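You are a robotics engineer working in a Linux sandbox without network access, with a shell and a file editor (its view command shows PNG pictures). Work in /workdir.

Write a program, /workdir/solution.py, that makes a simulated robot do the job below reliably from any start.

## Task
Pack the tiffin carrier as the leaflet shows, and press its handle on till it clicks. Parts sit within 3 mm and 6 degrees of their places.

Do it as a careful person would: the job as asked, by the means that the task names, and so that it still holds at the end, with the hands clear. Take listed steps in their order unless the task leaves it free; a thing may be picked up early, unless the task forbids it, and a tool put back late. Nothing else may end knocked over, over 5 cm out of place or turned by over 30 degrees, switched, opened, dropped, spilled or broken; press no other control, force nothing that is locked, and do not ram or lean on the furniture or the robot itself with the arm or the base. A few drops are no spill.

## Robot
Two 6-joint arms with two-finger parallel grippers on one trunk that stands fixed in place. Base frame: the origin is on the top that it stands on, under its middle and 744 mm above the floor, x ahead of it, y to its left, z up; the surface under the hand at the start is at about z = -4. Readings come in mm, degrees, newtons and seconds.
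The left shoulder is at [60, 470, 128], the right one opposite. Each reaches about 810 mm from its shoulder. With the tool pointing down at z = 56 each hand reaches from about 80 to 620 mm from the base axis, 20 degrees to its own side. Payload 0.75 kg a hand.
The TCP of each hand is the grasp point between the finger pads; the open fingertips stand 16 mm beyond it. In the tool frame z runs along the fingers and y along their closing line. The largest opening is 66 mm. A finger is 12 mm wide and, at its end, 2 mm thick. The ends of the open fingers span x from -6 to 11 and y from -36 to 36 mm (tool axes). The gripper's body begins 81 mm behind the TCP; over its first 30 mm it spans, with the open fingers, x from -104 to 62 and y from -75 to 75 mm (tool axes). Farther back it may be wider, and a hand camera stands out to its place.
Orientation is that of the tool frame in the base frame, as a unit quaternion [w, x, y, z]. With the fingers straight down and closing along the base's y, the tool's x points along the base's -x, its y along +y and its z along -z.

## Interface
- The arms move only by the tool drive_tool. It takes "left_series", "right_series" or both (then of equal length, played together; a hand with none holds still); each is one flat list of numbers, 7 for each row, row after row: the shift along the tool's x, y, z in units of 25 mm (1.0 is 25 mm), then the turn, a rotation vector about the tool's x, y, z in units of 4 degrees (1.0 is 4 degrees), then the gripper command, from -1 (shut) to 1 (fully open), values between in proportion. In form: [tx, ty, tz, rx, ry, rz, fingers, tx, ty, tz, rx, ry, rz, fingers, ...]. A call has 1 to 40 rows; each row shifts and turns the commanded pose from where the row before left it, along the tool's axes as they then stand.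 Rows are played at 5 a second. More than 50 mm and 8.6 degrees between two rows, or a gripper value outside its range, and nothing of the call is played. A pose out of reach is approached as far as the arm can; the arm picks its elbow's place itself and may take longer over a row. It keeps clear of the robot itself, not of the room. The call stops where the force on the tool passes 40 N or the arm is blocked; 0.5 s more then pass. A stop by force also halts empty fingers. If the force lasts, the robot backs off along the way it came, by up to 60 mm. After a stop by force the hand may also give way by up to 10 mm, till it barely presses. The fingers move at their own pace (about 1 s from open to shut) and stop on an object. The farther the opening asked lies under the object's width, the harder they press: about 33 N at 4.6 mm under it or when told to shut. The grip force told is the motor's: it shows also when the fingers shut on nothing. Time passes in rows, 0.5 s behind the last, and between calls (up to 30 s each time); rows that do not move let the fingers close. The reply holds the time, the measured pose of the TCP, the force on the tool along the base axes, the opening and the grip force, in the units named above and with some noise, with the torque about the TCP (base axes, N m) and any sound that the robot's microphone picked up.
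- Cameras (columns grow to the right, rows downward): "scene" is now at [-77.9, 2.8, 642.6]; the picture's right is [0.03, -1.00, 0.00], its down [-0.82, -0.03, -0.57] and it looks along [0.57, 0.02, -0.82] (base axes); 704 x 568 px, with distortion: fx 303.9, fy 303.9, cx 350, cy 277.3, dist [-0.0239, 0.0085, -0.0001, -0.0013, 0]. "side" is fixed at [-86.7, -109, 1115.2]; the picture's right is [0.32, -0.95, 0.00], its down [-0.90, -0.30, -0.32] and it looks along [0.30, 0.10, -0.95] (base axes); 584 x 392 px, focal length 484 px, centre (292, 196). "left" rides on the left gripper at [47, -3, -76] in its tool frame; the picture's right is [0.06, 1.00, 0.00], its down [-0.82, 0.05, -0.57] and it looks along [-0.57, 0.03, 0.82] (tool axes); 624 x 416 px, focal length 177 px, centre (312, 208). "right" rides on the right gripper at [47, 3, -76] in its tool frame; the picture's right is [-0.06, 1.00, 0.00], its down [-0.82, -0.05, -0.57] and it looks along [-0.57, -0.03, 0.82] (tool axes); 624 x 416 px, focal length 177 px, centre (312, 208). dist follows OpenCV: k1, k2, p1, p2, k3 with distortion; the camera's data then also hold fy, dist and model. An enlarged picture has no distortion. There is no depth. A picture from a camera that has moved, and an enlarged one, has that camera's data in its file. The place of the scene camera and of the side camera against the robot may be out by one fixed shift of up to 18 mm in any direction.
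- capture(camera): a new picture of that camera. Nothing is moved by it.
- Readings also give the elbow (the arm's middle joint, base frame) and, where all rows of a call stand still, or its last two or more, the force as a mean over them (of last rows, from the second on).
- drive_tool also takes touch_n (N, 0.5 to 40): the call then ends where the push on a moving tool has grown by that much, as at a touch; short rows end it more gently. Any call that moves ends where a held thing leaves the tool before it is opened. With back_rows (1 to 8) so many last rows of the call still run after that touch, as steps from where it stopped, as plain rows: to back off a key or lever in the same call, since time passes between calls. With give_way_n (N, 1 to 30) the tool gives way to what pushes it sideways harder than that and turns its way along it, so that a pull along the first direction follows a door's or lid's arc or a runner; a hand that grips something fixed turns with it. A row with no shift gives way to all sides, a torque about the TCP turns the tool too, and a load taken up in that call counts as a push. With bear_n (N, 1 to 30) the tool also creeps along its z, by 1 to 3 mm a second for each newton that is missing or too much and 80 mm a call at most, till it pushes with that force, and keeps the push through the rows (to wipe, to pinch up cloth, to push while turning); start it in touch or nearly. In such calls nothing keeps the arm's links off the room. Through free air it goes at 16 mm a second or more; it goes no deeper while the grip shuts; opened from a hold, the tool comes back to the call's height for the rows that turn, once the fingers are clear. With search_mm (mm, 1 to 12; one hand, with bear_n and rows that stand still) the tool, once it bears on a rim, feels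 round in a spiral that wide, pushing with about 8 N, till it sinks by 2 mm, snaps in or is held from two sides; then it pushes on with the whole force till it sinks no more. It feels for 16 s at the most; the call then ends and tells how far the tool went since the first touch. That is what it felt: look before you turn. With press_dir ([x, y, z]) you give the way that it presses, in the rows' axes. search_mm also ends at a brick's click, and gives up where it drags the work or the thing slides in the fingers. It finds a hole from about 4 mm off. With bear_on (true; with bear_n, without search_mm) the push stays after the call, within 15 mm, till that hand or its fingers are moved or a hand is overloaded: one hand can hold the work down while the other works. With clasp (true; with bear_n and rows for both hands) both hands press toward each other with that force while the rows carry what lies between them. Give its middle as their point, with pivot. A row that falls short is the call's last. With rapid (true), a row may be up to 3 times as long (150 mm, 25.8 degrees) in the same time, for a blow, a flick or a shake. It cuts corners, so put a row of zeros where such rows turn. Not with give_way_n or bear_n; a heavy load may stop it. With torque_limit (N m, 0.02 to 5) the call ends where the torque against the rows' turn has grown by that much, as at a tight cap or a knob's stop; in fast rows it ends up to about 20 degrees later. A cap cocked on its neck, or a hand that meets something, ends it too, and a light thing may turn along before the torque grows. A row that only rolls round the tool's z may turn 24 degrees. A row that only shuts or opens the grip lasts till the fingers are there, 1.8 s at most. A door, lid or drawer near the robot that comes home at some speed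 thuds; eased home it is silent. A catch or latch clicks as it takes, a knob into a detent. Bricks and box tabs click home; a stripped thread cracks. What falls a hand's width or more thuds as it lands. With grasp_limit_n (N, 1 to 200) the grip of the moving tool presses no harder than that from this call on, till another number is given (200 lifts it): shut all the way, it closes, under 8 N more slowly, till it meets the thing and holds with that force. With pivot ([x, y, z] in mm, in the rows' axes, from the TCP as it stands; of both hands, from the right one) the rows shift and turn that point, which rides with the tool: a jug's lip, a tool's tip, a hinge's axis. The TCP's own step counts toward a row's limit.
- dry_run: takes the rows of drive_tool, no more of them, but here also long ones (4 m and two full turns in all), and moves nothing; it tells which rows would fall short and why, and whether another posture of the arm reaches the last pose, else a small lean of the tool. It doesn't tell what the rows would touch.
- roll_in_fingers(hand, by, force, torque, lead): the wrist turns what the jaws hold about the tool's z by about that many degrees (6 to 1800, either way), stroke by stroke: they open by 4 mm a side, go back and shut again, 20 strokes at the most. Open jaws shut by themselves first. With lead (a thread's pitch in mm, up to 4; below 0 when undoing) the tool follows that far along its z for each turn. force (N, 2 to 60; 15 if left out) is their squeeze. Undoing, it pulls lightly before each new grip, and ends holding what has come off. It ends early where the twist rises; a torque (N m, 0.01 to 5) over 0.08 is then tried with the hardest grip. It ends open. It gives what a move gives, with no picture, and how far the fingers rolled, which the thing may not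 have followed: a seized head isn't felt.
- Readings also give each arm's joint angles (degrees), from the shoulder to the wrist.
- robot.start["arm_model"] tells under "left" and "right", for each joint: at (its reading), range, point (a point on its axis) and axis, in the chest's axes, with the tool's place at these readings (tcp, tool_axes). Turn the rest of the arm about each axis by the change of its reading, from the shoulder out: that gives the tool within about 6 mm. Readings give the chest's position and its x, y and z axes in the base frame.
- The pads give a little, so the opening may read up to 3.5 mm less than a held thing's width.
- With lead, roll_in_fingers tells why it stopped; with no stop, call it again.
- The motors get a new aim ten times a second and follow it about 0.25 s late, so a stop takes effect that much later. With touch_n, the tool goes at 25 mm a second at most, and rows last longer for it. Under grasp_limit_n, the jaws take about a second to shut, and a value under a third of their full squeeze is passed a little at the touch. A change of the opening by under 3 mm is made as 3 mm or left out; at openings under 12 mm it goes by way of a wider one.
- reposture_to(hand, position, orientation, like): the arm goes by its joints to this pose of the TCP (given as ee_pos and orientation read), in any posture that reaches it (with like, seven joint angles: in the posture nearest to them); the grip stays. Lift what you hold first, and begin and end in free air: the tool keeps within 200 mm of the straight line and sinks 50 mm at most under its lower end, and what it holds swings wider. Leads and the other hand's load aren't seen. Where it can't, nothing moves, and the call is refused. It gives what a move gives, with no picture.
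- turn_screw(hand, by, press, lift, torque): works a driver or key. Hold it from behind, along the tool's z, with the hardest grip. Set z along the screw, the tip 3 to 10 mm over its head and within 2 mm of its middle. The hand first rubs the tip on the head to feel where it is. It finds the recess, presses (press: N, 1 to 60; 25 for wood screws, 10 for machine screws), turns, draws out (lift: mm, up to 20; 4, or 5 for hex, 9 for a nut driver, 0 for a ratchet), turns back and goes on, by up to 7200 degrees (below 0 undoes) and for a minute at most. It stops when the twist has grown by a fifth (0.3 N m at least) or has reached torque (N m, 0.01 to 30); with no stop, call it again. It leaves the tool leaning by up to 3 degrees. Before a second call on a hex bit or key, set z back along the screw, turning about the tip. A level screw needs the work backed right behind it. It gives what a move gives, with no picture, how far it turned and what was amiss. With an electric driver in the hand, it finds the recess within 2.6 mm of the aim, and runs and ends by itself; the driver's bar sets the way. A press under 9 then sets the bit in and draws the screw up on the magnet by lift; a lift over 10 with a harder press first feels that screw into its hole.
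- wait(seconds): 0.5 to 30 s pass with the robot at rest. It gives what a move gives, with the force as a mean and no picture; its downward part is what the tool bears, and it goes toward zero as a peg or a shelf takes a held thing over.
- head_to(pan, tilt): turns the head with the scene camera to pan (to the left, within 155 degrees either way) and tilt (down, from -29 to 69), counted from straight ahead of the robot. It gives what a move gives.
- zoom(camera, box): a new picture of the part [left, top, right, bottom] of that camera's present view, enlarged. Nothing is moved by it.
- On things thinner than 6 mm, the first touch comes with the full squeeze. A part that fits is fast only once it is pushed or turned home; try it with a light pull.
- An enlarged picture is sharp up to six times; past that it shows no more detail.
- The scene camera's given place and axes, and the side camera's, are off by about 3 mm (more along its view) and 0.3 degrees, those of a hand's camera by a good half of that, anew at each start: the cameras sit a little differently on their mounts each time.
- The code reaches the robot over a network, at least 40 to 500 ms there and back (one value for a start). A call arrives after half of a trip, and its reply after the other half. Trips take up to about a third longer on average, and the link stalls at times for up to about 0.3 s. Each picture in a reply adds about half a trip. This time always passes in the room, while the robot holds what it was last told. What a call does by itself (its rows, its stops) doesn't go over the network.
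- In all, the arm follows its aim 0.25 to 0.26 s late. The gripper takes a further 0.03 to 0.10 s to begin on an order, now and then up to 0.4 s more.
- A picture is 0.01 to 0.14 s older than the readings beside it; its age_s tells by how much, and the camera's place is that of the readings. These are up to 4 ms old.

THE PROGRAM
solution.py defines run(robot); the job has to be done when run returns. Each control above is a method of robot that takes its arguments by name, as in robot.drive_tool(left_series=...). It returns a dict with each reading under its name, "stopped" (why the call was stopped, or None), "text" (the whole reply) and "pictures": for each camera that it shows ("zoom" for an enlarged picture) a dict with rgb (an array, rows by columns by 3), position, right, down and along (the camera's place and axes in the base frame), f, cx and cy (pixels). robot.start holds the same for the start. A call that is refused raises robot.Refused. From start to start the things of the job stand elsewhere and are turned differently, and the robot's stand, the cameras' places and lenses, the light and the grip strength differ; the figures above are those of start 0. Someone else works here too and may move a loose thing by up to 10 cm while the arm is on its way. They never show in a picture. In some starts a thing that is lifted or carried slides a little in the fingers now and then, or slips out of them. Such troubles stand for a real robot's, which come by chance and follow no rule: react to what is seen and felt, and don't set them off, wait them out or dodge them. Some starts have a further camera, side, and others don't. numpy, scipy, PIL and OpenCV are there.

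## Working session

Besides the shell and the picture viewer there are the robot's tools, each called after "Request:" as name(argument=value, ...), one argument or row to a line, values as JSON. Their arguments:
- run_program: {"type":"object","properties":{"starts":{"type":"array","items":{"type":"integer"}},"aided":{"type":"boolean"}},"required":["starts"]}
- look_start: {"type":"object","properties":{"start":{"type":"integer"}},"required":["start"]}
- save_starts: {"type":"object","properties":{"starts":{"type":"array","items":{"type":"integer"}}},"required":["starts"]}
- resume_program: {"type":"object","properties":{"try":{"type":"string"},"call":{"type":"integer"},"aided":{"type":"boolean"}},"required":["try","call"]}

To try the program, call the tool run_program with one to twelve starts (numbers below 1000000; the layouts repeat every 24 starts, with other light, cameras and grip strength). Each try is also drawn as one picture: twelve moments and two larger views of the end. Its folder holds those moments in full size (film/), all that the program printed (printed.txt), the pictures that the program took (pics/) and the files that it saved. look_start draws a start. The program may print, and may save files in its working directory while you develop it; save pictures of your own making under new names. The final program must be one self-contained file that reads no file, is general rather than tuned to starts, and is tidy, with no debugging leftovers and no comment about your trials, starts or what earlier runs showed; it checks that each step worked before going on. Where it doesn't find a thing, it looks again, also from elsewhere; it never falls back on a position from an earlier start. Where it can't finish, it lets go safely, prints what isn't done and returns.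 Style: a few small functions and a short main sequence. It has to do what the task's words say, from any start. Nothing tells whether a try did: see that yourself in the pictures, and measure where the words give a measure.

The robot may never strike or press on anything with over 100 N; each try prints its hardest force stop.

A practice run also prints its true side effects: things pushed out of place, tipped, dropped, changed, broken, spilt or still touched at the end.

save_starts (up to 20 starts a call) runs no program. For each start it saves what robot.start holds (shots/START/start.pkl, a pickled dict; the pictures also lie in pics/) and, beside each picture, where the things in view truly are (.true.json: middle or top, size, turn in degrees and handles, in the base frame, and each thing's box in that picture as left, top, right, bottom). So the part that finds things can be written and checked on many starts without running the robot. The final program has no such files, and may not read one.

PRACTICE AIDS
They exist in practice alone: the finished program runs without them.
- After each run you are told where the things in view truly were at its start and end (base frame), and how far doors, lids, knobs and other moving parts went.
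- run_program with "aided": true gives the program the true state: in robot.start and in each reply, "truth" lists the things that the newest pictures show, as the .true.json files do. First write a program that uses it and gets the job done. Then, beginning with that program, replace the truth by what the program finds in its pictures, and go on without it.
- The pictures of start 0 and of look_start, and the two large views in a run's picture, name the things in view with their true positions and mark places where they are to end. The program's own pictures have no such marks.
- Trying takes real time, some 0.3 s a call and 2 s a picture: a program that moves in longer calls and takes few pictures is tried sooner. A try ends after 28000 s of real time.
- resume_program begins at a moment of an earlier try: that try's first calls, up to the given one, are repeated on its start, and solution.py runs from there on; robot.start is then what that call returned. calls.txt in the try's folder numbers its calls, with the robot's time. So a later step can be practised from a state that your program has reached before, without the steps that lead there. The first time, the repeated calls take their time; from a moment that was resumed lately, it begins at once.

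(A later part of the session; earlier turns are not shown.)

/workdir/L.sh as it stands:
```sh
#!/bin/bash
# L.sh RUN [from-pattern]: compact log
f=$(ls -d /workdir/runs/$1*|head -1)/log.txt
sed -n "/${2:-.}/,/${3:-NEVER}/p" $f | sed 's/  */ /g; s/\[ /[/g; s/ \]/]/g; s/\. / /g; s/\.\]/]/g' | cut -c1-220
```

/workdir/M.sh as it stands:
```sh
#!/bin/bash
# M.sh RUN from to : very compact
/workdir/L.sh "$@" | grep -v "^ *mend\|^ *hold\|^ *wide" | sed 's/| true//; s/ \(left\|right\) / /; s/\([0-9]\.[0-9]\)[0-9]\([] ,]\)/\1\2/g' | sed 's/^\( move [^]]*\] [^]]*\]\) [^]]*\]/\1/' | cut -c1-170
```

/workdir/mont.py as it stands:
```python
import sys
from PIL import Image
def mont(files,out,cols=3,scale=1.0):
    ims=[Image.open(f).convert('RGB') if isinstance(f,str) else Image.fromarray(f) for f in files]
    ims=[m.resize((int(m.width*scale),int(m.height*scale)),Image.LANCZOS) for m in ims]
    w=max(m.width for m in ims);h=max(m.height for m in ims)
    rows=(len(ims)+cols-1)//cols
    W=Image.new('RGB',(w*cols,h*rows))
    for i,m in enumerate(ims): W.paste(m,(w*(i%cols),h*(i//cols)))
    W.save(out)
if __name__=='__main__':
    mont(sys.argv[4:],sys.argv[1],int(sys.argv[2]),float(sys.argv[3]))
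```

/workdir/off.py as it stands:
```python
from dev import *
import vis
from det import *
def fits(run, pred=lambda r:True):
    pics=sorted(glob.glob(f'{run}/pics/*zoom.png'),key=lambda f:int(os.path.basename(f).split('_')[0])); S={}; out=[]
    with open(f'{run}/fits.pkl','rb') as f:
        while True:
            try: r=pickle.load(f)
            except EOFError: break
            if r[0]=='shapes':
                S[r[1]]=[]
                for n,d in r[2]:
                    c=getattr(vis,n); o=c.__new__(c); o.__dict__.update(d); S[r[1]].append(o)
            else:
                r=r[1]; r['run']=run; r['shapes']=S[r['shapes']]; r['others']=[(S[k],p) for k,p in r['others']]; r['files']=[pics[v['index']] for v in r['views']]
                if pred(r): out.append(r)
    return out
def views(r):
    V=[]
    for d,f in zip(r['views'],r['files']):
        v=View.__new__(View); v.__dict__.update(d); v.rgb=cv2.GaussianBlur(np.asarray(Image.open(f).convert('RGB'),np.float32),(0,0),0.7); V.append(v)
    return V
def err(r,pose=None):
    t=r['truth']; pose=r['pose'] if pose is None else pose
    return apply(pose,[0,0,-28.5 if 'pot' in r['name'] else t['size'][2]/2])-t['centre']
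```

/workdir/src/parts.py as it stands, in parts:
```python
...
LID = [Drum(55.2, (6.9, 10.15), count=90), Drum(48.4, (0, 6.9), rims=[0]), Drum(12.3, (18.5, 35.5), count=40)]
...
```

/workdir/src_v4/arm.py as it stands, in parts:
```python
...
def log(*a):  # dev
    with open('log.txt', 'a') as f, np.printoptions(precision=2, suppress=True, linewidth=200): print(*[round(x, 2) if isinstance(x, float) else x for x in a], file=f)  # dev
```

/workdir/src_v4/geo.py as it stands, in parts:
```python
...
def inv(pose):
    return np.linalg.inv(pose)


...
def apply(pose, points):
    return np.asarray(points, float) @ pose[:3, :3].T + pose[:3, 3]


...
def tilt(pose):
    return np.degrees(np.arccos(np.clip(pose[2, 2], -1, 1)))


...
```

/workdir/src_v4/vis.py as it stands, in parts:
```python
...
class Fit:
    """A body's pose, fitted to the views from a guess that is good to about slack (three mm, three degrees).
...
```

```bash
cd /workdir && export OMP_NUM_THREADS=1 && python3 ih4.py 023; ./M.sh 023_start66 "===== lid" "===== handle" | grep -v "^ move\| base " | head -70
```

```text
(36.0, 'False') 3 mean [ 0.1 -0.1  0.1  3.9  3.8  0.8  0.  -0.3 -0.3] sd [0.5 0.1 0.5 0.5 0.7 0.9 0.4 1.  0.9]
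(36.0, 'True') 8 mean [-0.3 -0.2 -0.1  4.1  4.1  0.2  0.4  1.1 -0.8] sd [0.5 0.6 0.3 0.1 0.1 0.8 0.4 1.1 0.7]
(42.0, 'True') 1 mean [ 0.9  0.3 -0.2  4.1  3.8  2.8 -0.  -1.9 -1. ] sd [0. 0. 0. 0. 0. 0. 0. 0. 0.]
(48.0, 'False') 1 mean [ 0.8 -0.5  0.1  3.1  2.7  2.7 -0.4 -3.1  1. ] sd [0. 0. 0. 0. 0. 0. 0. 0. 0.]
(48.0, 'True') 11 mean [-0.2  0.2  0.   4.2  4.   0.8  0.5  0.2  0.5] sd [0.6 0.4 0.4 0.4 0.5 1.1 1.1 1.4 0.9]
(54.0, 'True') 8 mean [-0.2  0.   0.3  4.2  3.8  1.5  1.1  0.9  1. ] sd [1.  0.5 0.4 0.8 0.6 1.7 1.5 1.7 0. ]
===== lid 0.2 lean 40.0 [2.3 -1.9 38.2] up True
travel [320.5 84.9 379.2] risk 0.0 [1.1 -16.0 93.5 -1.8 102.9 1.3] [-57.5 1.4 66.1 1.5 75.6 -1.9]
#135 sight frame sup 0.6 [(492, 0.68)] [-1.1 -2.1 0.0] [-0.0 0.3 0.0]  [409 -66 128] -80.0 0 err [13.2 7.2 -2.2] -0.3
travel [245.1 -328.4 93.0] risk 0.0 [-2.2 -17.5 93.2 0.7 104.3 -2.3] [10.3 -4.8 131.4 30.3 82.7 -141.6]
#136 sight lid sup 0.6 [(195, 0.73)] [-1.1 -2.9 -0.8] [0.1 -0.4 -0.1]  [195 -302 26] -44.0 0 err [14.6 7.5 -6.1] 44.0
#137 sight lid sup 0.6 [(182, 0.71)] [-0.2 0.0 -0.0] [0.0 0.1 -0.0]  [195 -302 26] -44.0 0 err [13.4 5.1 -6.5] 44.0
#138 sight frame sup 0.7 [(191, 0.81), (265, 0.72)] [0.2 0.1 0.0] [0.0 -0.0 0.1]  [409 -66 128] -80.0 0 err [11.4 6.8 -3.4] -0.1
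travel [407.2 -71.9 333.8] risk 0.0 [19.6 -12.6 132.5 33.2 84.5 -130.6] [60.2 15.6 55.9 -29.1 81 47.3]
#139 track lid sup 0.6 [(170, 0.73)]  [401 -73 303] -179.0 1 err [12 5.7 -4.2] 49.9
 misfit [5.8 -9.1 286.6] [-1.1 -0.2 1.2]
 inhand [6.3 -4.3 46.9] [2.9 2.0 -9.5] [0.3 0.8 0]
#141 track lid sup 0.6 [(163, 0.66)]  [409 -65 293] 180.0 0 err [11.7 5 -4.5] 49.5
 misfit [0.0 0.0 276.2] [0.0 -0.0 -0.2]
 inhand [5.9 -4.7 47.0] [0.0 -0.5 -0.1] [-0.0 -0.0 0]
#143 track lid sup 0.6 [(122, 0.67)]  [409 -66 240] 179.0 0 err [11.5 5.8 -4.3] 50.4
 misfit [0.3 -0.1 223.4] [0.2 0 -0.3]
 inhand [5.6 -4.7 46.9] [-0.2 -0.4 0.1] [-0.2 -0.0 -0]
 push [0.6 -1.1 2.6] [-0.0 -0.2 0.2] [0.1 0.2 0.0 0.0 0.0 0.4] [6.3, 14.1, 5.6] 24.0
#145 track lid sup 0.4 [(109, 0.53)]  [409 -67 221] 180.0 0 err [12.1 6.7 -5.2] 50.0
 misfit [1.1 0.5 203.5] [0.3 -1.6 0.3]
 inhand [6.3 -3.4 48] [-0.1 0.1 -1.1] [-1.5 -0.4 -0.0]
#147 track lid sup 0.4 [(115, 0.49)]  [409 -66 224] 180.0 2 err [10.6 7.6 -4.8] 49.6
 misfit [-1.6 -0.6 206.9] [0.3 0.3 -0.0]
 inhand [6.1 -2.1 47.3] [-0.8 1.0 0.7] [0.4 -0.3 -0]
#149 track lid sup 0.5 [(111, 0.57)]  [411 -68 222] 179.0 1 err [11.7 6 -2.9] 50.4
 misfit [3.3 2.5 206.8] [2.5 -2.6 -0.2]
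 inhand [5.4 -1.8 46.3] [1.7 -2.0 1.1] [-2.1 -2.9 -0.0]
#151 track lid sup 0.4 [(121, 0.5)]  [410 -65 224] 180.0 4 err [9.7 7.7 -0.8] 50.1
 misfit [-2.0 0.9 211.0] [4.3 -1.7 0.3]
 inhand [5.2 1.8 43.6] [0.4 1.2 2.9] [-1.2 -4.4 -0.0]
#153 track lid sup 0.4 [(132, 0.48)]  [410 -66 224] 179.0 4 err [10.2 7.9 -1] 50.9
 misfit [-1.5 1.2 210.7] [4.3 -1.1 0.2]
 inhand [4.5 3.2 43.4] [1.6 -0.3 0.2] [-0.9 -4.2 0.0]
#155 track lid sup 0.4 [(141, 0.48)]  [411 -68 225] 179.0 4 err [10.2 6.8 -3.2] 50.5
 misfit [-1.3 -0.3 209.5] [2.0 1.7 -0.4]
 inhand [3.3 1.7 44.5] [1.6 -0.4 -0.8] [1.8 -1.6 -0.0]
#157 track lid sup 0.4 [(133, 0.47)]  [411 -67 224] 179.0 4 err [9.9 6.3 -3.2] 51.2
 misfit [-0.4 0.4 208.6] [2.6 0.6 0.7]
 inhand [2.6 2.1 44.3] [1.2 0.3 0.2] [0.7 -2.6 -0.0]
TROUBLE the lid does not come into line
travel [210.8 -294.9 130.8] risk 0.0 [54.0 21.2 41.5 -13.2 92.4 39.6] [30.7 -16.9 129.0 22.3 81.5 -112.5]
travel [330 470 300] risk 0.1 [-58.6 1.9 66.5 2.9 75.7 -2.6] [-0.5 -16.7 93.4 0.1 103.1 -0.5]
travel [330 -470 300] risk 0.1 [24.1 -12.3 129.6 21.7 78.4 -120.7] [-1.3 -17.1 92.5 0.1 104.9 -1.1]
#159 inspect frame sup 0.6 [(592, 0.67)] 1  [410 -68 128] -80.0 0 err [11.2 6.5 -3.3] -0.1
#160 inspect lid sup 0.7 [(207, 0.76)] 0.9614205  [202 -304 26] -51.0 0 err [13.4 5.3 -6.5] 50.9
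===== lid 0.3 lean 30.0 [1.8 -1.0 38.7] up True
travel [320.8 82.5 379.2] risk 0.0 [1.0 -16.3 93.7 -1.6 102.7 0.8] [-57.5 1.4 66.3 1.6 75.1 -2.4]
#161 sight frame sup 0.6 [(491, 0.68)] [0.3 -0.1 0.1] [0.0 0.0 -0.0]  [410 -68 128] -80.0 0 err [11.1 6.4 -3.2] -0.1
travel [247.6 -317.9 100.6] risk 0.0 [-2.0 -17.2 92.5 0.8 104.8 -1.7] [20.1 -7.5 127.8 23.0 80.6 -137.7]
#162 sight lid sup 0.7 [(196, 0.78)] [0.6 -0.4 -0.3] [-0.0 -0.2 0.0]  [202 -304 26] -51.0 0 err [13.1 5.8 -6.3] 50.9
#163 sight lid sup 0.7 [(183, 0.77)] [-0.2 0.1 -0.1] [0.0 0.0 -0.0]  [202 -304 26] -51.0 0 err [13.5 5.1 -6.4] 50.9
 TEXT stopped in row 6 (right hand): the held thing the tool; the commanded pose is now the measured one
TROUBLE the arm was stopped: stopped in row 6 (right hand): the held thing left the tool; the commanded pose is now the measured one
travel [330 470 300] risk 0.1 [-58.4 2.4 66.3 3.0 75.6 -3.1] [-0.5 -16.8 93.6 0.1 103.0 -0.5]
travel [330 -470 300] risk 0.1 [20.4 -10.9 124.3 22.7 87.1 -134.2] [-1.2 -17.2 92.5 0.1 105.1 -1.0]
#164 inspect frame sup 0.6 [(592, 0.66)] 1  [410 -68 128] -80.0 0 err [11.2 6.5 -3.3] -0.1
#165 inspect lid sup 0.0 [(207, 0.05)] 0.1710449  [185 -288 24] -77.0 9 err [26.4 -11.3 -3.7] 77.1
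#166 inspect lid sup 0.6 [(205, 0.7)] 0.942847  [185 -288 24] -77.0 9 err [13.3 5.1 -7.1] 77.2
===== lid 0.2 lean 50.0 [3.4 -1.9 37.6] up True
travel [320.7 82.4 379.2] risk 0.0 [1.5 -17.0 93.9 -1.5 103.2 1.5] [-57.6 1.2 66.5 1.7 74.9 -2.5]
#167 sight frame sup 0.6 [(493, 0.67)] [-0.1 0.1 -0.0] [-0.0 -0.0 0.0]  [410 -68 128] -80.0 0 err [11.1 6.5 -3.4] -0.1
travel [244.1 -301.7 87.8] risk 0.0 [-1.8 -16.8 92.4 0.7 105.0 -2.2] [20.0 2.9 124.3 28.3 86.7 -137.7]
#168 sight lid sup 0.6 [(196, 0.71)] [0.1 0.1 0.0] [-0.0 -0.0 0.0]  [185 -288 24] -77.0 9 err [13.1 5 -7.2] 77.3
#169 sight lid sup 0.6 [(185, 0.66)] [-0.2 0.1 -0.1] [-0.0 0.0 0.0]  [185 -288 24] -77.0 9 err [13.5 5 -7] 77.2
#170 sight frame sup 0.7 [(195, 0.79), (266, 0.7)] [0.0 0.0 0.0] [0.0 -0 0.0]  [410 -68 128] -80.0 0 err [11.2 6.5 -3.3] 0.0
travel [408.1 -74.1 334.2] risk 0.0 [21.3 -4 129.7 36.1 91.3 -140.2] [62.9 10.4 68.1 -39.8 70.8 55.8]
#171 track lid sup 0.6 [(146, 0.72)]  [403 -76 317] 144.0 1 err [11.8 5.7 -4.6] 76.2
 misfit [7 -8.2 300.1] [-0.6 -0.5 0.2]
 inhand [6.7 -2.6 36.5] [3.1 1.6 1.3] [-0.1 0.3 -0]
#173 track lid sup 0.6 [(134, 0.68)]  [409 -68 291] 143.0 0 err [11.8 5.3 -3.7] 77.1
```

```bash
cd /workdir && ./M.sh 023_start53 "===== handle" "TROUBLE" | head -30; echo; grep -n -B12 -A12 "TROUBLE" runs/023_start55/log.txt | sed 's/  */ /g' | cut -c1-200
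```

```text
===== handle 0.2 lean 52.2 [0.7 1.0 49.8] up True
travel [303.2 -227.9 385.9] risk 0.0 [-2.6 -17.3 93.9 1.4 103.5 -2.5] [36.6 -21.8 88.6 15.5 79.8 -24.5]
#169 sight frame sup 0.6 [(492, 0.7)] [0.1 -0.1 2.3] [0.1 0.1 -0.1]  [374 -75 129] -92.0 0 err [8 3.4 0.5] 0.1
travel [248.3 152.7 104.4] risk 0.1 [1.3 -17.3 96.1 -1.1 101.3 1.1] [-85.9 12 117.4 55.4 72.9 -87.4]
#170 sight handle sup 0.7 [(286, 0.75)] [0.9 -0.7 -0.8] [0.3 -0.3 -0.1]  [296 163 37] -14.0 0 err [6.5 4.3 4.4] 0.2
 move [-0.4 0.7 2.2] [0.0 -0.0 -0.1] [0.1, -1.6, 3.0]
#171 sight handle sup 0.6 [(236, 0.67)] [0.0 -0.1 0.1] [0.1 -0.1 -0]  [296 163 37] -14.0 0 err [7.6 3 3.4] 0.0
 move [-0.1 -0.0 -0.9] [-0.2 0.3 -0.3] [-1.3, -1.4, 4.3]
 move [-0.8 0.3 -1.1] [0.4 0.1 0.4] [-0.2, -1.1, -6.6]
#172 sight frame sup 0.7 [(189, 0.74), (272, 0.77)] [-0.0 0.7 -0.4] [0.1 0.0 0.0]  [374 -75 129] -92.0 0 err [8 2.1 3] 0.2
travel [373.7 -59.9 342.8] risk 0.0 [-76.8 6.7 115.0 56.3 71.1 -76.1] [-58.5 21.1 54.5 -6.4 52.9 47.5]
#173 track handle sup 0.2 [(139, 0.24)]  [364 -66 317] -106.0 24 err [33 54.9 24.4] 14.8
#174 base frame sup 0.6 [(147, 0.58), (491, 0.65)] [0.1 0.0 0] [-0 0 -0.0]  [374 -75 129] -92.0 0 err [8.5 2.5 2.4] 0.1
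#175 cross handle sup 0.0 [(29, 0.1)] [-0.1 1.6 0.7] [0.7 1.6 -0.6]  [364 -66 317] -106.0 24 err [33.1 56.4 24.9] 14.8
#176 cross frame sup 0.6 [(141, 0.74)] [0.3 -0.1 -0.2]  [374 -75 129] -92.0 0 err [8.6 2.5 2.2] 0.0
 misfit [59.8 -13.0 311.8] [-1.5 6.4 0.8]
 inhand [-49.6 21.9 20.9] [22.8 46.9 23.3] [-6.9 -1.9 0.6]
 move [2.2 -0.0 0.1] [-0.0 -0.6 -0.2] [-8.0, 18.9, -9.3]
 move [0.0 -0.7 -0.3] [0.2 0.0 -0.0] [-2.9, 9.0, -3.5]
 move [-2.0 -2.0 -2.0] [0.1 0.5 -0.1] [0.6, -1.4, -5.7]
#177 track handle sup 0.1 [(157, 0.18)]  [346 -120 268] -98.0 4 err [18.6 22.2 38.7] 4.0
TROUBLE the handle is not seen over the frame
===== handle 0.3 lean 46.9 [0.7 0.5 50.0] up True
travel [303.1 -227.8 385.9] risk 0.0 [-1.8 -17.9 95.4 0.8 102.5 -1.6] [36.3 -22.1 89.3 16.0 79.3 -24.9]
#182 sight frame sup 0.6 [(493, 0.69)] [-0.7 -1.8 1.0] [-0.0 -0.1 0.0]  [374 -75 129] -92.0 0 err [9 3.4 0.8] 0.1
travel [291.1 130.0 109.5] risk 0.0 [0.8 -16.4 94.9 -0.7 102.2 0.9] [-77.2 7.5 118.9 58.8 55.4 -88.6]
#183 sight handle sup 0.7 [(276, 0.77)] [-0.0 0.3 0.3] [0.0 0.1 -0.0]  [335 124 37] -19.0 0 err [8.5 2.8 3.2] 0.4
 move [0.9 -2.1 -0.4] [0.3 0.0 -0.1] [-3.8, 7.1, 1.4]
 move [-0.0 1.3 -0.5] [-0.2 0.1 -0.0] [2.1, -10.0, -3.8]
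#184 sight handle sup 0.7 [(226, 0.83)] [-0.3 -0.5 -0.2] [-0.2 0.0 0.0]  [335 124 37] -19.0 0 err [8.6 3.4 3.6] 0.3

436-#133 track lid sup 0.36 [(144, 0.39)] | true [394. 67. 295.] 161.0 2 err [-10.9 10.5 -2. ] -84.3
437-#134 base frame sup 0.56 [(23, 0.61), (389, 0.58)] [-0.01 0.07 0. ] [-0. 0. -0.04] | true [394. 67. 130.] -73.0 0 err [-9.7 8.6 -2. ] -0.4
438- misfit [ -2.56 -0.85 277.44] [0.49 0.63 0.11]
439- inhand [ 3.25 -1.1 36.05] [-0.21 0.4 0.35] [0.23 0.12 0. ]
440- move right [ 0.37 -0.45 0.32] [-0.58 0.14 0.39] [-0.14 0.35 -0.89 0.53 0.82 -1.07] [-8.4, -18.3, -8.8]
441- hold 24.2 31.3 538.2
442- wide 0.35 0.35 [ 0.28 -0.29 -0.17]
443-#135 track lid sup 0.35 [(145, 0.38)] | true [396. 65. 294.] 161.0 1 err [-10.8 10.1 -2.4] -84.0
444-#136 base frame sup 0.56 [(22, 0.63), (390, 0.57)] [-0.03 0.06 0. ] [0. 0. 0.01] | true [394. 67. 130.] -73.0 0 err [-9.8 8.6 -2. ] -0.4
445- misfit [ 0.74 0.22 276.03] [-0.35 -0.42 0.38]
446- inhand [ 3.46 -1.23 36.31] [ 0.13 0.22 -0.26] [ 0.08 0.07 -0. ]
447- move right [ 0.02 -2.18 24.42] [ 1.42 -2.39 0.88] [ 0.04 -1.68 -0.52 -0.82 -0.53 -1.05] [5.2, 15.9, 13.3]
448:TROUBLE the right arm is held back
449- hold 24.4 31.9 544.6
450- move right [ 0.16 3.08 -26.06] [-1.3 2.77 -0.98] [-0.09 1.62 0.83 0.97 0.45 1.4 ] [-8.0, -16.7, -8.3]
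451- hold 24.4 31.9 546.4
452- move right [-0.07 -0.32 5.46] [ 0.46 -0.78 0.01] [ 0.12 -0.47 0.19 -0.8 -0.36 0.42] [7.9, 17.9, 4.5]
453- move right [ 0.76 -0.1 4.26] [ 0.24 -0.14 -0. ] [-0.08 -0.08 -0.55 0.18 0.27 -0.31] [-5.0, -8.4, 2.2]
454- move right [ 0.64 -0.88 -5.27] [-0.56 0.61 0.09] [-0.25 0.17 0.33 0.69 0.05 -0.5 ] [7.5, 15.0, 4.0]
455-travel left [330. 470. 300.] risk 0.15 [-51.2 -18.79 87.16 2.41 75.08 -2.16] [ -1.79 -11.46 88.32 0.06 103.05 -2.11]
456-travel right [ 330. -470. 300.] risk 0.16 [ 67.9 16.77 69.89 -29.17 52.23 41.27] [ -1.64 -13.88 90.66 0.1 103.9 -1.7 ]
457-#137 inspect frame sup 0.65 [(662, 0.65)] 1 | true [394. 67. 130.] -73.0 0 err [-9.6 8.3 -2. ] -0.6
458-#138 inspect lid sup 0.43 [(219, 0.46)] 1 | true [391. 64. 225.] 168.0 11 err [-7.7 8.5 -2.3] 88.7
459-===== lid left 0.41 lean 40.0 [-2.68 -1.55 38.24] up True
460-travel right [357.88 -97.64 382.54] risk 0.03 [ -3.54 -13.62 90.83 2. 103.95 -3.23] [ 40.91 9.67 54.2 22.74 87.24 -35.81]
```

```bash
cd /workdir && ./L.sh 023_start53 "#171 sight" "===== handle" | cut -c1-170; echo; ./L.sh 023_start55 "#138 inspect" "===== handle" | grep -v "mend\|wide\| base" | cut -c1-170 | head -60; ./L.sh 023_start66 "#143 track" "#151 track" | grep "move\|push" 
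```

```text
#171 sight handle sup 0.64 [(236, 0.67)] [0.04 -0.1 0.17] [0.11 -0.11 -0] | true [296 163 37] -14.0 0 err [7.6 3 3.4] 0.0
 mend left [-0.4 0.37 0.19 2.41 1.12 -0.82] [10.08 -0.47 6.16] [0.42 -0.14 -0.16]
 move left [-0.1 -0.08 -0.94] [-0.28 0.34 -0.39] [0.12 -0.22 0.33 0.1 -0.71 0.02] [-1.3, -1.4, 4.3]
 hold 15.7 33.0 667.8
 move left [-0.89 0.38 -1.16] [0.43 0.13 0.41] [-0.12 0.36 -0.25 -0.32 0.55 0.05] [-0.2, -1.1, -6.6]
 hold 15.7 33.3 671.1
#172 sight frame sup 0.74 [(189, 0.74), (272, 0.77)] [-0.06 0.78 -0.48] [0.1 0.04 0.04] | true [374 -75 129] -92.0 0 err [8 2.1 3] 0.2
 mend right [0.44 -0.03 0.06 -1.65 0.89 -0.6] [12.93 5.43 0.97] [0.04 -0.08 -0.06]
travel left [373.71 -59.99 342.85] risk 0.05 [-76.87 6.76 115.06 56.32 71.18 -76.12] [-58.5 21.15 54.55 -6.4 52.95 47.5]
 hold 14.6 32.8 679.7
 wide 0.11 0.26 [21.45 44.97 21.42]
#173 track handle sup 0.26 [(139, 0.24)] | true [364 -66 317] -106.0 24 err [33 54.9 24.4] 14.8
#174 base frame sup 0.63 [(147, 0.58), (491, 0.65)] [0.14 0.06 0] [-0 0 -0.02] | true [374 -75 129] -92.0 0 err [8.5 2.5 2.4] 0.1
#175 cross handle sup 0.07 [(29, 0.1)] [-0.17 1.64 0.72] [0.77 1.61 -0.61] | true [364 -66 317] -106.0 24 err [33.1 56.4 24.9] 14.8
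#176 cross frame sup 0.67 [(141, 0.74)] [0.34 -0.13 -0.22] | true [374 -75 129] -92.0 0 err [8.6 2.5 2.2] 0.0
 misfit [59.83 -13.08 311.81] [-1.58 6.46 0.8]
 inhand [-49.63 21.95 20.92] [22.84 46.9 23.38] [-6.9 -1.97 0.65]
 move left [2.26 -0.07 0.16] [-0.08 -0.6 -0.21] [0.14 -0.01 0.16 0.13 -0.48 0.55] [-8.0, 18.9, -9.3]
 move left [0.04 -0.72 -0.31] [0.23 0.01 -0.03] [-0.05 0.68 -1.3 0.09 0.83 0.01] [-2.9, 9.0, -3.5]
 move left [-2.08 -2.02 -2.05] [0.15 0.51 -0.14] [-0.16 0.74 -1.13 -0.28 0.74 -0.18] [0.6, -1.4, -5.7]
 hold 14.4 33.6 689.1
 wide 0.15 0.18 [-14.63 -22.76 11.05]
#177 track handle sup 0.18 [(157, 0.18)] | true [346 -120 268] -98.0 4 err [18.6 22.2 38.7] 4.0
TROUBLE the handle is not seen over the frame
 hold 14.4 33.3 693.2
 move left [-0.51 0.6 -1.29] [-0.11 0.09 0.01] [0.01 -0.82 1.81 -0.11 -1.04 -0.03] [-1.3, 2.5, -5.6]
 move left [0.31 2.59 8] [-0.69 -0.28 0.11] [0.14 -0.71 0.01 -0.06 -0.04 0.01] [3.3, -7.3, -0.2]
 move left [2.08 -0.81 -9.2] [0.83 0.22 0.42] [0.01 0.32 0.91 0.42 -0.39 -0.32] [-8.5, 17.3, -9.9]
 move left [-1.53 1.26 10.01] [-0.76 -0.43 -0.08] [-0.09 -0.12 -1.46 0.05 0.7 0.01] [-2.2, 3.7, -7.2]
 hold 14.4 33.2 699.4
#178 inspect leaflet sup 0.54 [(330, 0.56)] 1 | true [621 -85 131] -91.0 0 err [-27.9 -96.8 -21.7] 88.4
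travel left [346.49 132.48 118.03] risk 0.03 [-64.15 38.38 25.26 -0.45 71.28 41.28] [-69.45 14.86 105.2 51.35 64.34 -66.59]
 hold 14.4 33.4 708.3
 move left [2.94 -3.86 20.61] [-0.99 -2.07 -0.41] [-0.34 -2.11 -0.39 1.09 1.32 0.23] [-6.5, 4.1, 22.5]
 move left [-0.72 1.29 -7.81] [0.1 0.79 1.03] [0.2 0.94 -0.1 -0.82 -0.16 -0.65] [0.8, 1.4, -7.0]
travel left [330 470 300] risk 0.13 [-76.62 17.88 108.48 51.76 64.94 -76.78] [-0.22 -17.44 95.62 0.43 101.96 0.02]
travel right [330 -470 300] risk 0.15 [37.46 -21.65 88.58 14.73 80.12 -24.34] [-1.24 -17.78 94.9 0.04 102.96 -1.17]
#179 inspect frame sup 0.68 [(663, 0.69)] 1 | true [374 -75 129] -92.0 0 err [8.4 2.5 2.4] 0.1
#180 inspect handle sup 0.09 [(300, 0.09)] 0.20964007 | true [335 124 37] -19.0 0 err [-32.7 46.5 0.5] 8.0
#181 inspect handle sup 0.76 [(297, 0.77)] 0.969105 | true [335 124 37] -19.0 0 err [8.3 3 3.4] 0.4
===== handle left 0.37 lean 46.92 [0.71 0.55 50.05] up True

#138 inspect lid sup 0.43 [(219, 0.46)] 1 | true [391 64 225] 168.0 11 err [-7.7 8.5 -2.3] 88.7
===== lid left 0.41 lean 40.0 [-2.68 -1.55 38.24] up True
travel right [357.88 -97.64 382.54] risk 0.03 [-3.54 -13.62 90.83 2 103.95 -3.23] [40.91 9.67 54.2 22.74 87.24 -35.81]
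#139 sight frame sup 0.61 [(494, 0.61)] [1.73 -0.21 1.5] [-0.11 0.68 0.21] | true [394 67 130] -73.0 0 err [-10.3 11.3 -1.4] -0.5
travel left [376.84 123.07 294.58] risk 0.09 [-1.83 -11.1 88.32 -0.67 102.88 -2.31] [-35.25 5.51 79.91 -31.66 65.72 41.22]
#140 sight lid sup 0.62 [(174, 0.66)] [-5.02 -2.62 2.12] [-3.42 0.68 2.74] | true [391 64 225] 168.0 11 err [-7.7 8.8 -3.4] 89.0
 move left [0.2 0.6 -3.37] [0.31 0.24 0.18] [0 0.09 0.37 0.16 -0.17 -0.11] [-9.8, 7.6, -4.9]
 move left [-0.08 -1.58 1.56] [-0.44 -0.05 -0.35] [0.01 0.15 -0.3 -0.52 0.09 0.43] [-4.7, 2.5, -6.3]
#141 sight lid sup 0.65 [(170, 0.69)] [1.84 0.69 0.18] [0.02 0.21 -0.02] | true [391 64 225] 168.0 11 err [-9.5 7.7 -2.4] 88.7
#142 track lid sup 0.45 [(199, 0.48)] | true [391 64 225] 168.0 11 err [-8.8 9.1 -1.2] 88.7
 misfit [1.9 -5.49 208.4] [-7.16 -0.78 0.03]
#144 sight lid sup 0.62 [(174, 0.67)] [-0.1 0.05 1.45] [0.65 1.03 -0.53] | true [391 64 225] 168.0 11 err [-7.8 8.5 -2.3] 88.7
 move left [1.19 1.61 1.11] [-0.07 -0.33 -0.24] [0.27 -0.09 -0.04 -0.12 0.16 0.6] [2.2, -0.5, 4.3]
 move left [1.17 0.01 0.16] [-0.12 -0.02 0.51] [0.01 -0.04 0.08 0.08 -0.4 -0.37] [-4.8, 4.2, -0.9]
 hold 24.6 31.9 597.2
 move left [-0.29 0.86 -3.78] [0.54 0.19 -0.15] [-0.01 0.16 0.24 0.28 0.15 0.08] [-4.1, 4.9, -5.8]
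 move left [-0.81 0.15 2.69] [-0.18 -0.12 -0.25] [0.03 -0.09 -0.3 -0.15 0.3 0.13] [-11.6, 8.9, -8.7]
 move left [0.99 -0.49 0.36] [0.11 -0.02 0.09] [-0.03 0.27 -0.51 0.2 0.19 -0.24] [0.6, -2.0, -6.1]
 hold 24.6 32.0 603.1
#145 sight frame sup 0.65 [(161, 0.78), (270, 0.62)] [-0.16 0.11 -0.73] [0.09 -0.06 -0.16] | true [394 67 130] -73.0 0 err [-9.8 8.4 -1.4] -0.6
travel left [372.85 88.08 338.08] risk 0.05 [-37.69 12.08 63.67 -31.63 73.71 31.97] [-62.51 19.32 52.17 36.92 87.26 -62.97]
 hold 24.6 31.8 609.9
#146 track lid sup 0.67 [(176, 0.74)] | true [387 78 320] -115.0 3 err [-8.9 9.8 -2.7] 89.3
 misfit [-12.81 -2.86 301.78] [1.28 -3.21 -2.2]
 inhand [-4.1 -5.44 40] [4.61 2.06 -1.34] [-2.8 -2 0]
 move left [0.13 -1.31 -1.49] [0.02 -0.11 0.18] [-0.11 0.3 -0.14 0.19 -0 -0.31] [-8.0, 15.0, -11.3]
 move left [-1.03 0.31 -1.74] [0.1 -0.07 -0.4] [-0.09 -0.65 1.46 0 -0.8 -0.19] [8.1, -19.3, 9.7]
 move left [0.16 0.51 1.28] [-0.2 -0 0.1] [0.07 -0.06 -0.16 -0.08 0.08 -0.02] [-8.6, 16.0, -11.7]
 hold 24.6 32.1 616.6
#148 track lid sup 0.66 [(151, 0.71)] | true [394 65 295] -112.0 0 err [-8.3 10.2 -2.2] 88.6
 misfit [0.34 0.43 277.27] [-0.03 -0.24 0.31]
 inhand [-4.84 -5.01 40.01] [0.53 -0.72 -0] [-0.03 -0.03 0]
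 move left [0.41 -0.82 -2.54] [-0.31 0.2 -0.01] [0.11 0.05 0.31 -0.29 -0.48 -0.27] [7.6, -16.2, 5.1]
 move left [0.31 2.22 2.95] [0.14 -0.02 0.51] [0.08 -0.04 -0.49 0.12 0.76 0.06] [-0.5, 1.9, -7.2]
 move left [1 -0.31 -0.03] [0.03 -0.25 -0.15] [0.03 0.03 0.07 0.21 -0.27 0.05] [7.3, -12.4, 5.7]
 hold 24.6 31.9 622.9
#150 track lid sup 0.65 [(127, 0.71)] | true [394 66 240] -113.0 0 err [-8.5 10.3 -2.9] 89.1
 misfit [-0.62 0.25 221.6] [0.26 0.07 0.34]
 inhand [-3.79 -5.8 40.42] [-0.65 1.22 -0.41] [0.11 0.02 0]
 push left [-0.09 -0.75 3.23] [-0.06 -0.18 -0.22] [0.07 0.02 0.51 -0.04 -0.22 -0.38] [6.3, -12.7, 4.6] 24.6
 hold 24.6 31.6 626.2
#152 track lid sup 0.58 [(119, 0.62)] | true [394 65 224] -113.0 0 err [-8.7 9 -4.1] 88.5
 misfit [1.13 -0.5 204.4] [0.9 1 -0.02]
 inhand [-4.03 -4.43 41.38] [-0.04 -0.43 -0.85] [1.27 -0.43 -0.01]
 move left [-0.16 -1.45 -1.37] [0.16 0.14 -0.01] [-0.08 0.39 -0.4 -0.06 0.21 0.07] [7.9, -15.7, 4.3]
 move left [-0.99 -0.08 -1.43] [-0.06 0.13 -0.09] [-0.06 -0.14 0.43 -0.11 -0.25 -0.16] [8.3, -15.8, 5.3]
 move left [0.35 -0.69 -0.56] [-0.53 -0.37 -0.03] [-0.02 -0.24 0.63 0.22 -0.82 -0.63] [1.7, -2.7, 0.3]
 hold 24.6 31.7 632.9
#154 track lid sup 0.46 [(123, 0.5)] | true [395 66 225] -113.0 2 err [-8.8 7.6 -2.9] 88.5
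 misfit [2.35 -0.27 206.58] [0.09 -0.72 0.09]
 inhand [-4.5 -3.49 40.25] [-0.03 -1.14 1.12] [-0.13 0.09 -0]
 move left [-0.15 0.44 0.68] [0.38 0.02 -0.14] [-0.03 0.05 -0.2 0.06 0.33 0.4] [-4.6, 6.1, -5.8]
 hold 24.6 31.8 635.0
#156 track lid sup 0.57 [(125, 0.6)] | true [395 69 225] -114.0 1 err [-9.2 8 -3.3] 89.3
 misfit [-1.33 0.3 206.14] [0.07 0.35 -0.17]
 inhand [-4.27 -4.08 40.8] [0.04 0.62 -0.54] [-0.02 0 0]
 move left [-0.1 0.55 -0.59] [0.21 0.38 0.14] [0.08 0.17 -0.31 -0.29 0.44 0.25] [-7.1, 13.1, -5.2]
 hold 24.6 31.5 637.4
#158 track lid sup 0.49 [(120, 0.53)] | true [394 68 224] -113.0 1 err [-8.4 7.4 -2.5] 88.6
 misfit [0.23 -0.49 205.93] [-0.34 0.2 0.18]
 push right [0.68 -1.17 2.65] [-0.03 -0.22 0.22] [0.12 0.26 0.03 0.02 0.01 0.45] [6.3, 14.1, 5.6] 24.0
 move right [0.34 -1.3 -0.8] [-0.02 0.01 0.32] [-0.19 -0.3 0.58 0.14 -0.49 -0.32] [7.4, 14.0, 3.0]
 move right [0.03 -1.39 -0.67] [0.2 -0.07 -0.22] [-0.06 -0.29 0.59 -0.15 -0.35 0.44] [-6.3, -12.7, -6.3]
 move right [-0.07 0.48 0.24] [0 0.01 -0.06] [0.05 0.1 -0.2 -0.01 0.14 0.04] [-6.1, -13.0, -6.7]
 move right [-1.37 0.99 1.1] [0.23 -0.08 0.08] [0.19 -0.13 0.03 -0.03 -0.07 0.19] [-6.9, -12.1, -6.3]
 move right [0.56 0.89 -0] [-0.31 0.12 0.12] [-0.01 0.36 -0.6 0.14 0.41 -0.46] [-6.7, -10.9, -6.1]
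 move right [1.26 -0.78 -0.3] [-0.03 0.01 -0.25] [-0.15 0.09 -0.08 -0.04 0.07 0.08] [8.6, 13.8, 3.5]
 move right [-1.09 0.35 4.32] [0.09 -0.35 0.23] [0.19 -0.25 -0.31 -0.17 0.25 -0.2] [-1.2, -0.8, -5.8]
 move right [-0.59 0.44 2.66] [0.26 0.03 0.32] [-0.03 -0.19 -0.22 0.35 0.02 -0.43] [-1.6, 0.9, 5.9]
 move right [-0 0.67 2.08] [0.28 -0.12 0.33] [-0.04 -0.14 -0.12 0.2 -0.2 -0.33] [-2.0, -0.8, 6.2]
```

```bash
cd /workdir && python3 mont.py /tmp/m.png 2 0.8 runs/023_start53/ov_173.jpg runs/023_start53/ov_177.jpg runs/023_start55/ov_135.jpg runs/023_start55/ov_138.jpg runs/023_start66/ov_145.jpg runs/023_start66/ov_149.jpg
```

```text
(no output)
```

View /tmp/m.png

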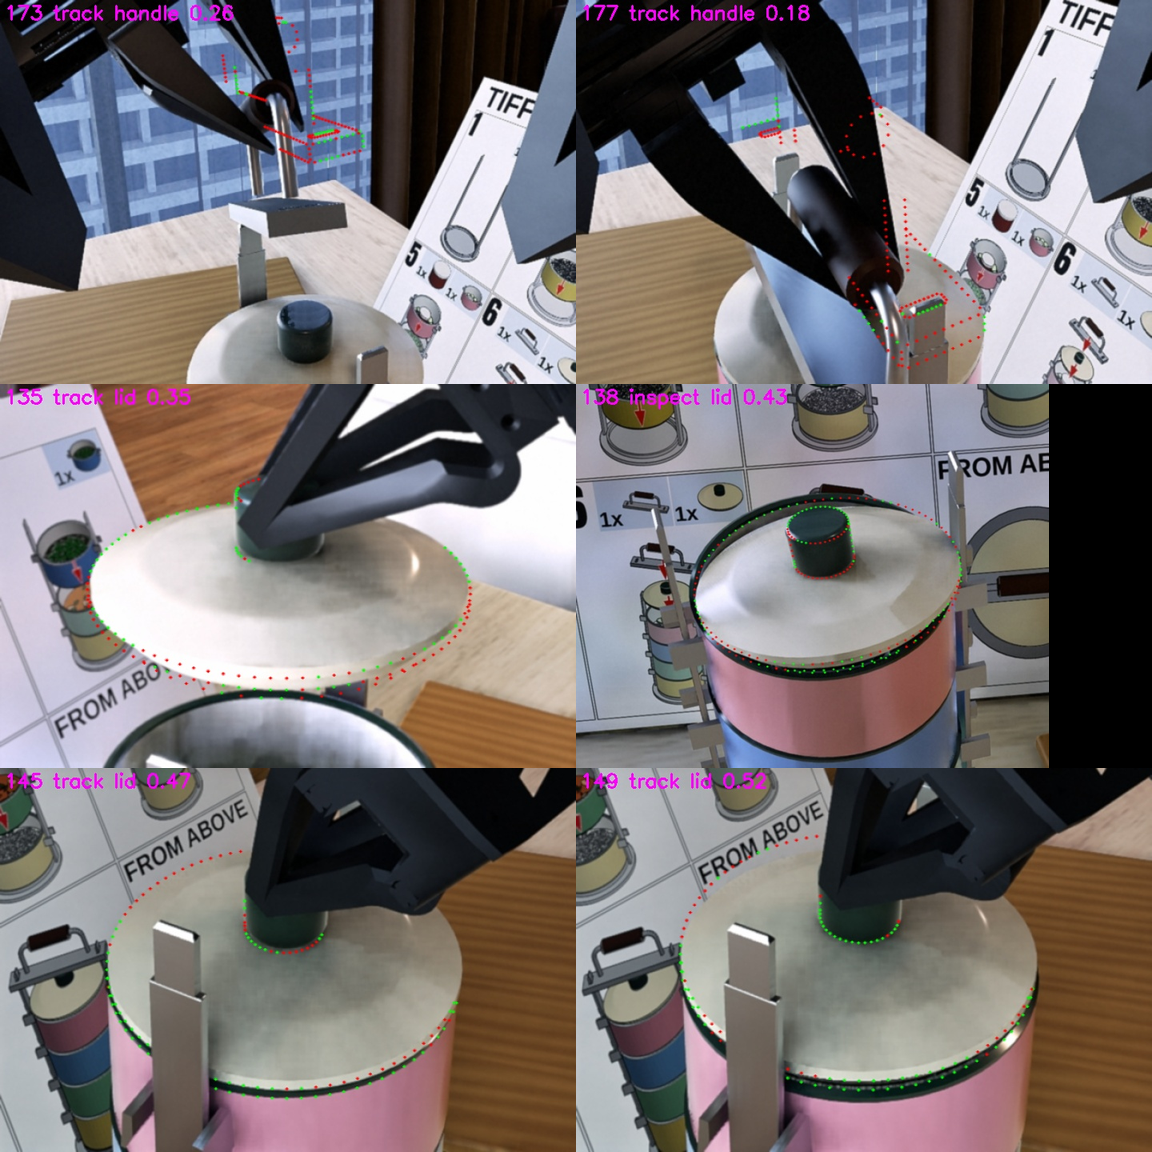

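```bash
cd /workdir && export OMP_NUM_THREADS=1 && cat > lid2.py <<'E'
from off import *
def data():
    D=[]
    for run in sorted(glob.glob('runs/01[789]*')+glob.glob('runs/02[13]*')):
        R=fits(run,lambda r:r['name'] in('lid','frame'))
        for a,b in zip(R,R[1:]):
            if a['name']=='lid' and a['tag']=='track' and b['tag']=='base' and a['truth'] and b['truth']:
                h=a['truth']['centre'][2]-b['truth']['centre'][2]-92.5
                D.append((a,b,views(a),'hover' if h>80 else 'top' if h>50 else 'low' if h>8 else 'seat'))
    return D
def evaluate(D,f,name):
    S={}
    for a,b,V,ph in D:
        fit=f(a,b,V); e=(err(a,fit.pose)-err(b))@b['pose'][:3,:3]; e[:2]*=np.sign(apply(inv(b['pose']),V[0].eye)[:2])
        S.setdefault(ph,[]).append((*e,tilt(inv(b['pose'])@fit.pose)-a['truth']['tilt'],fit.support))
    print(name)
    for ph,v in S.items():
        v=np.array(v); print('  ',ph,len(v),'mean',v.mean(0).round(2),'sd',v.std(0).round(2),'max',abs(v[:,:4]).max(0).round(1),'minsup %.2f'%v[:,4].min())
    return S
if __name__=='__main__':
    D=data()
    evaluate(D,lambda a,b,V:Fit(LID,a['guess'],V,(5,5,5,3,3,3),a['others'],a['reach']),'now')
    evaluate(D,lambda a,b,V:Fit(LID,a['guess'],V,(2,2,2,.7,.7,.7),a['others'],2.5),'tight')
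E
python3 lid2.py; python3 - <<'E'
import glob,re,subprocess
fs=[]
for run in sorted(glob.glob('/workdir/runs/023*')):
    n=[int(l.split()[0][1:]) for l in open(run+'/log.txt') if 'track lid' in l]
    fs+=[f'{run}/ov_{n[1]:03d}.jpg',f'{run}/ov_{n[-1]:03d}.jpg']
subprocess.run(['python3','/workdir/mont.py','/tmp/m.png','4','0.6']+fs)
E
```

```text
now
   hover 40 mean [-1.29 -0.83 -0.54  0.33  0.58] sd [2.15 1.18 0.72 1.12 0.11] max [12.6  6.8  4.   6.9] minsup 0.21
   top 48 mean [-1.07 -0.58 -0.47  0.02  0.59] sd [1.01 0.75 0.35 0.43 0.08] max [2.5 2.1 1.3 1.4] minsup 0.33
   low 49 mean [-1.19 -0.57 -0.55  0.15  0.62] sd [0.56 0.53 0.54 0.39 0.06] max [2.3 2.  1.9 2.2] minsup 0.41
   seat 105 mean [ 0.32 -0.06 -0.34  0.31  0.55] sd [1.23 0.8  1.03 1.12 0.09] max [3.  2.  3.3 3.8] minsup 0.31
tight
   hover 40 mean [-1.93 -1.18 -0.97  0.37  0.43] sd [3.59 2.2  1.95 1.39 0.19] max [13.7  8.5  5.9  6.9] minsup 0.08
   top 48 mean [-1.08 -0.58 -0.48  0.01  0.59] sd [0.96 0.75 0.34 0.45 0.08] max [2.5 2.1 1.3 1.5] minsup 0.33
   low 49 mean [-1.13 -0.55 -0.51  0.04  0.6 ] sd [0.68 0.54 0.81 0.4  0.09] max [2.4 2.  4.4 1.9] minsup 0.25
   seat 105 mean [-0.13 -0.24 -0.44 -0.06  0.56] sd [1.79 0.86 1.45 1.22 0.11] max [12.1  4.  11.7  4.5] minsup 0.20
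```

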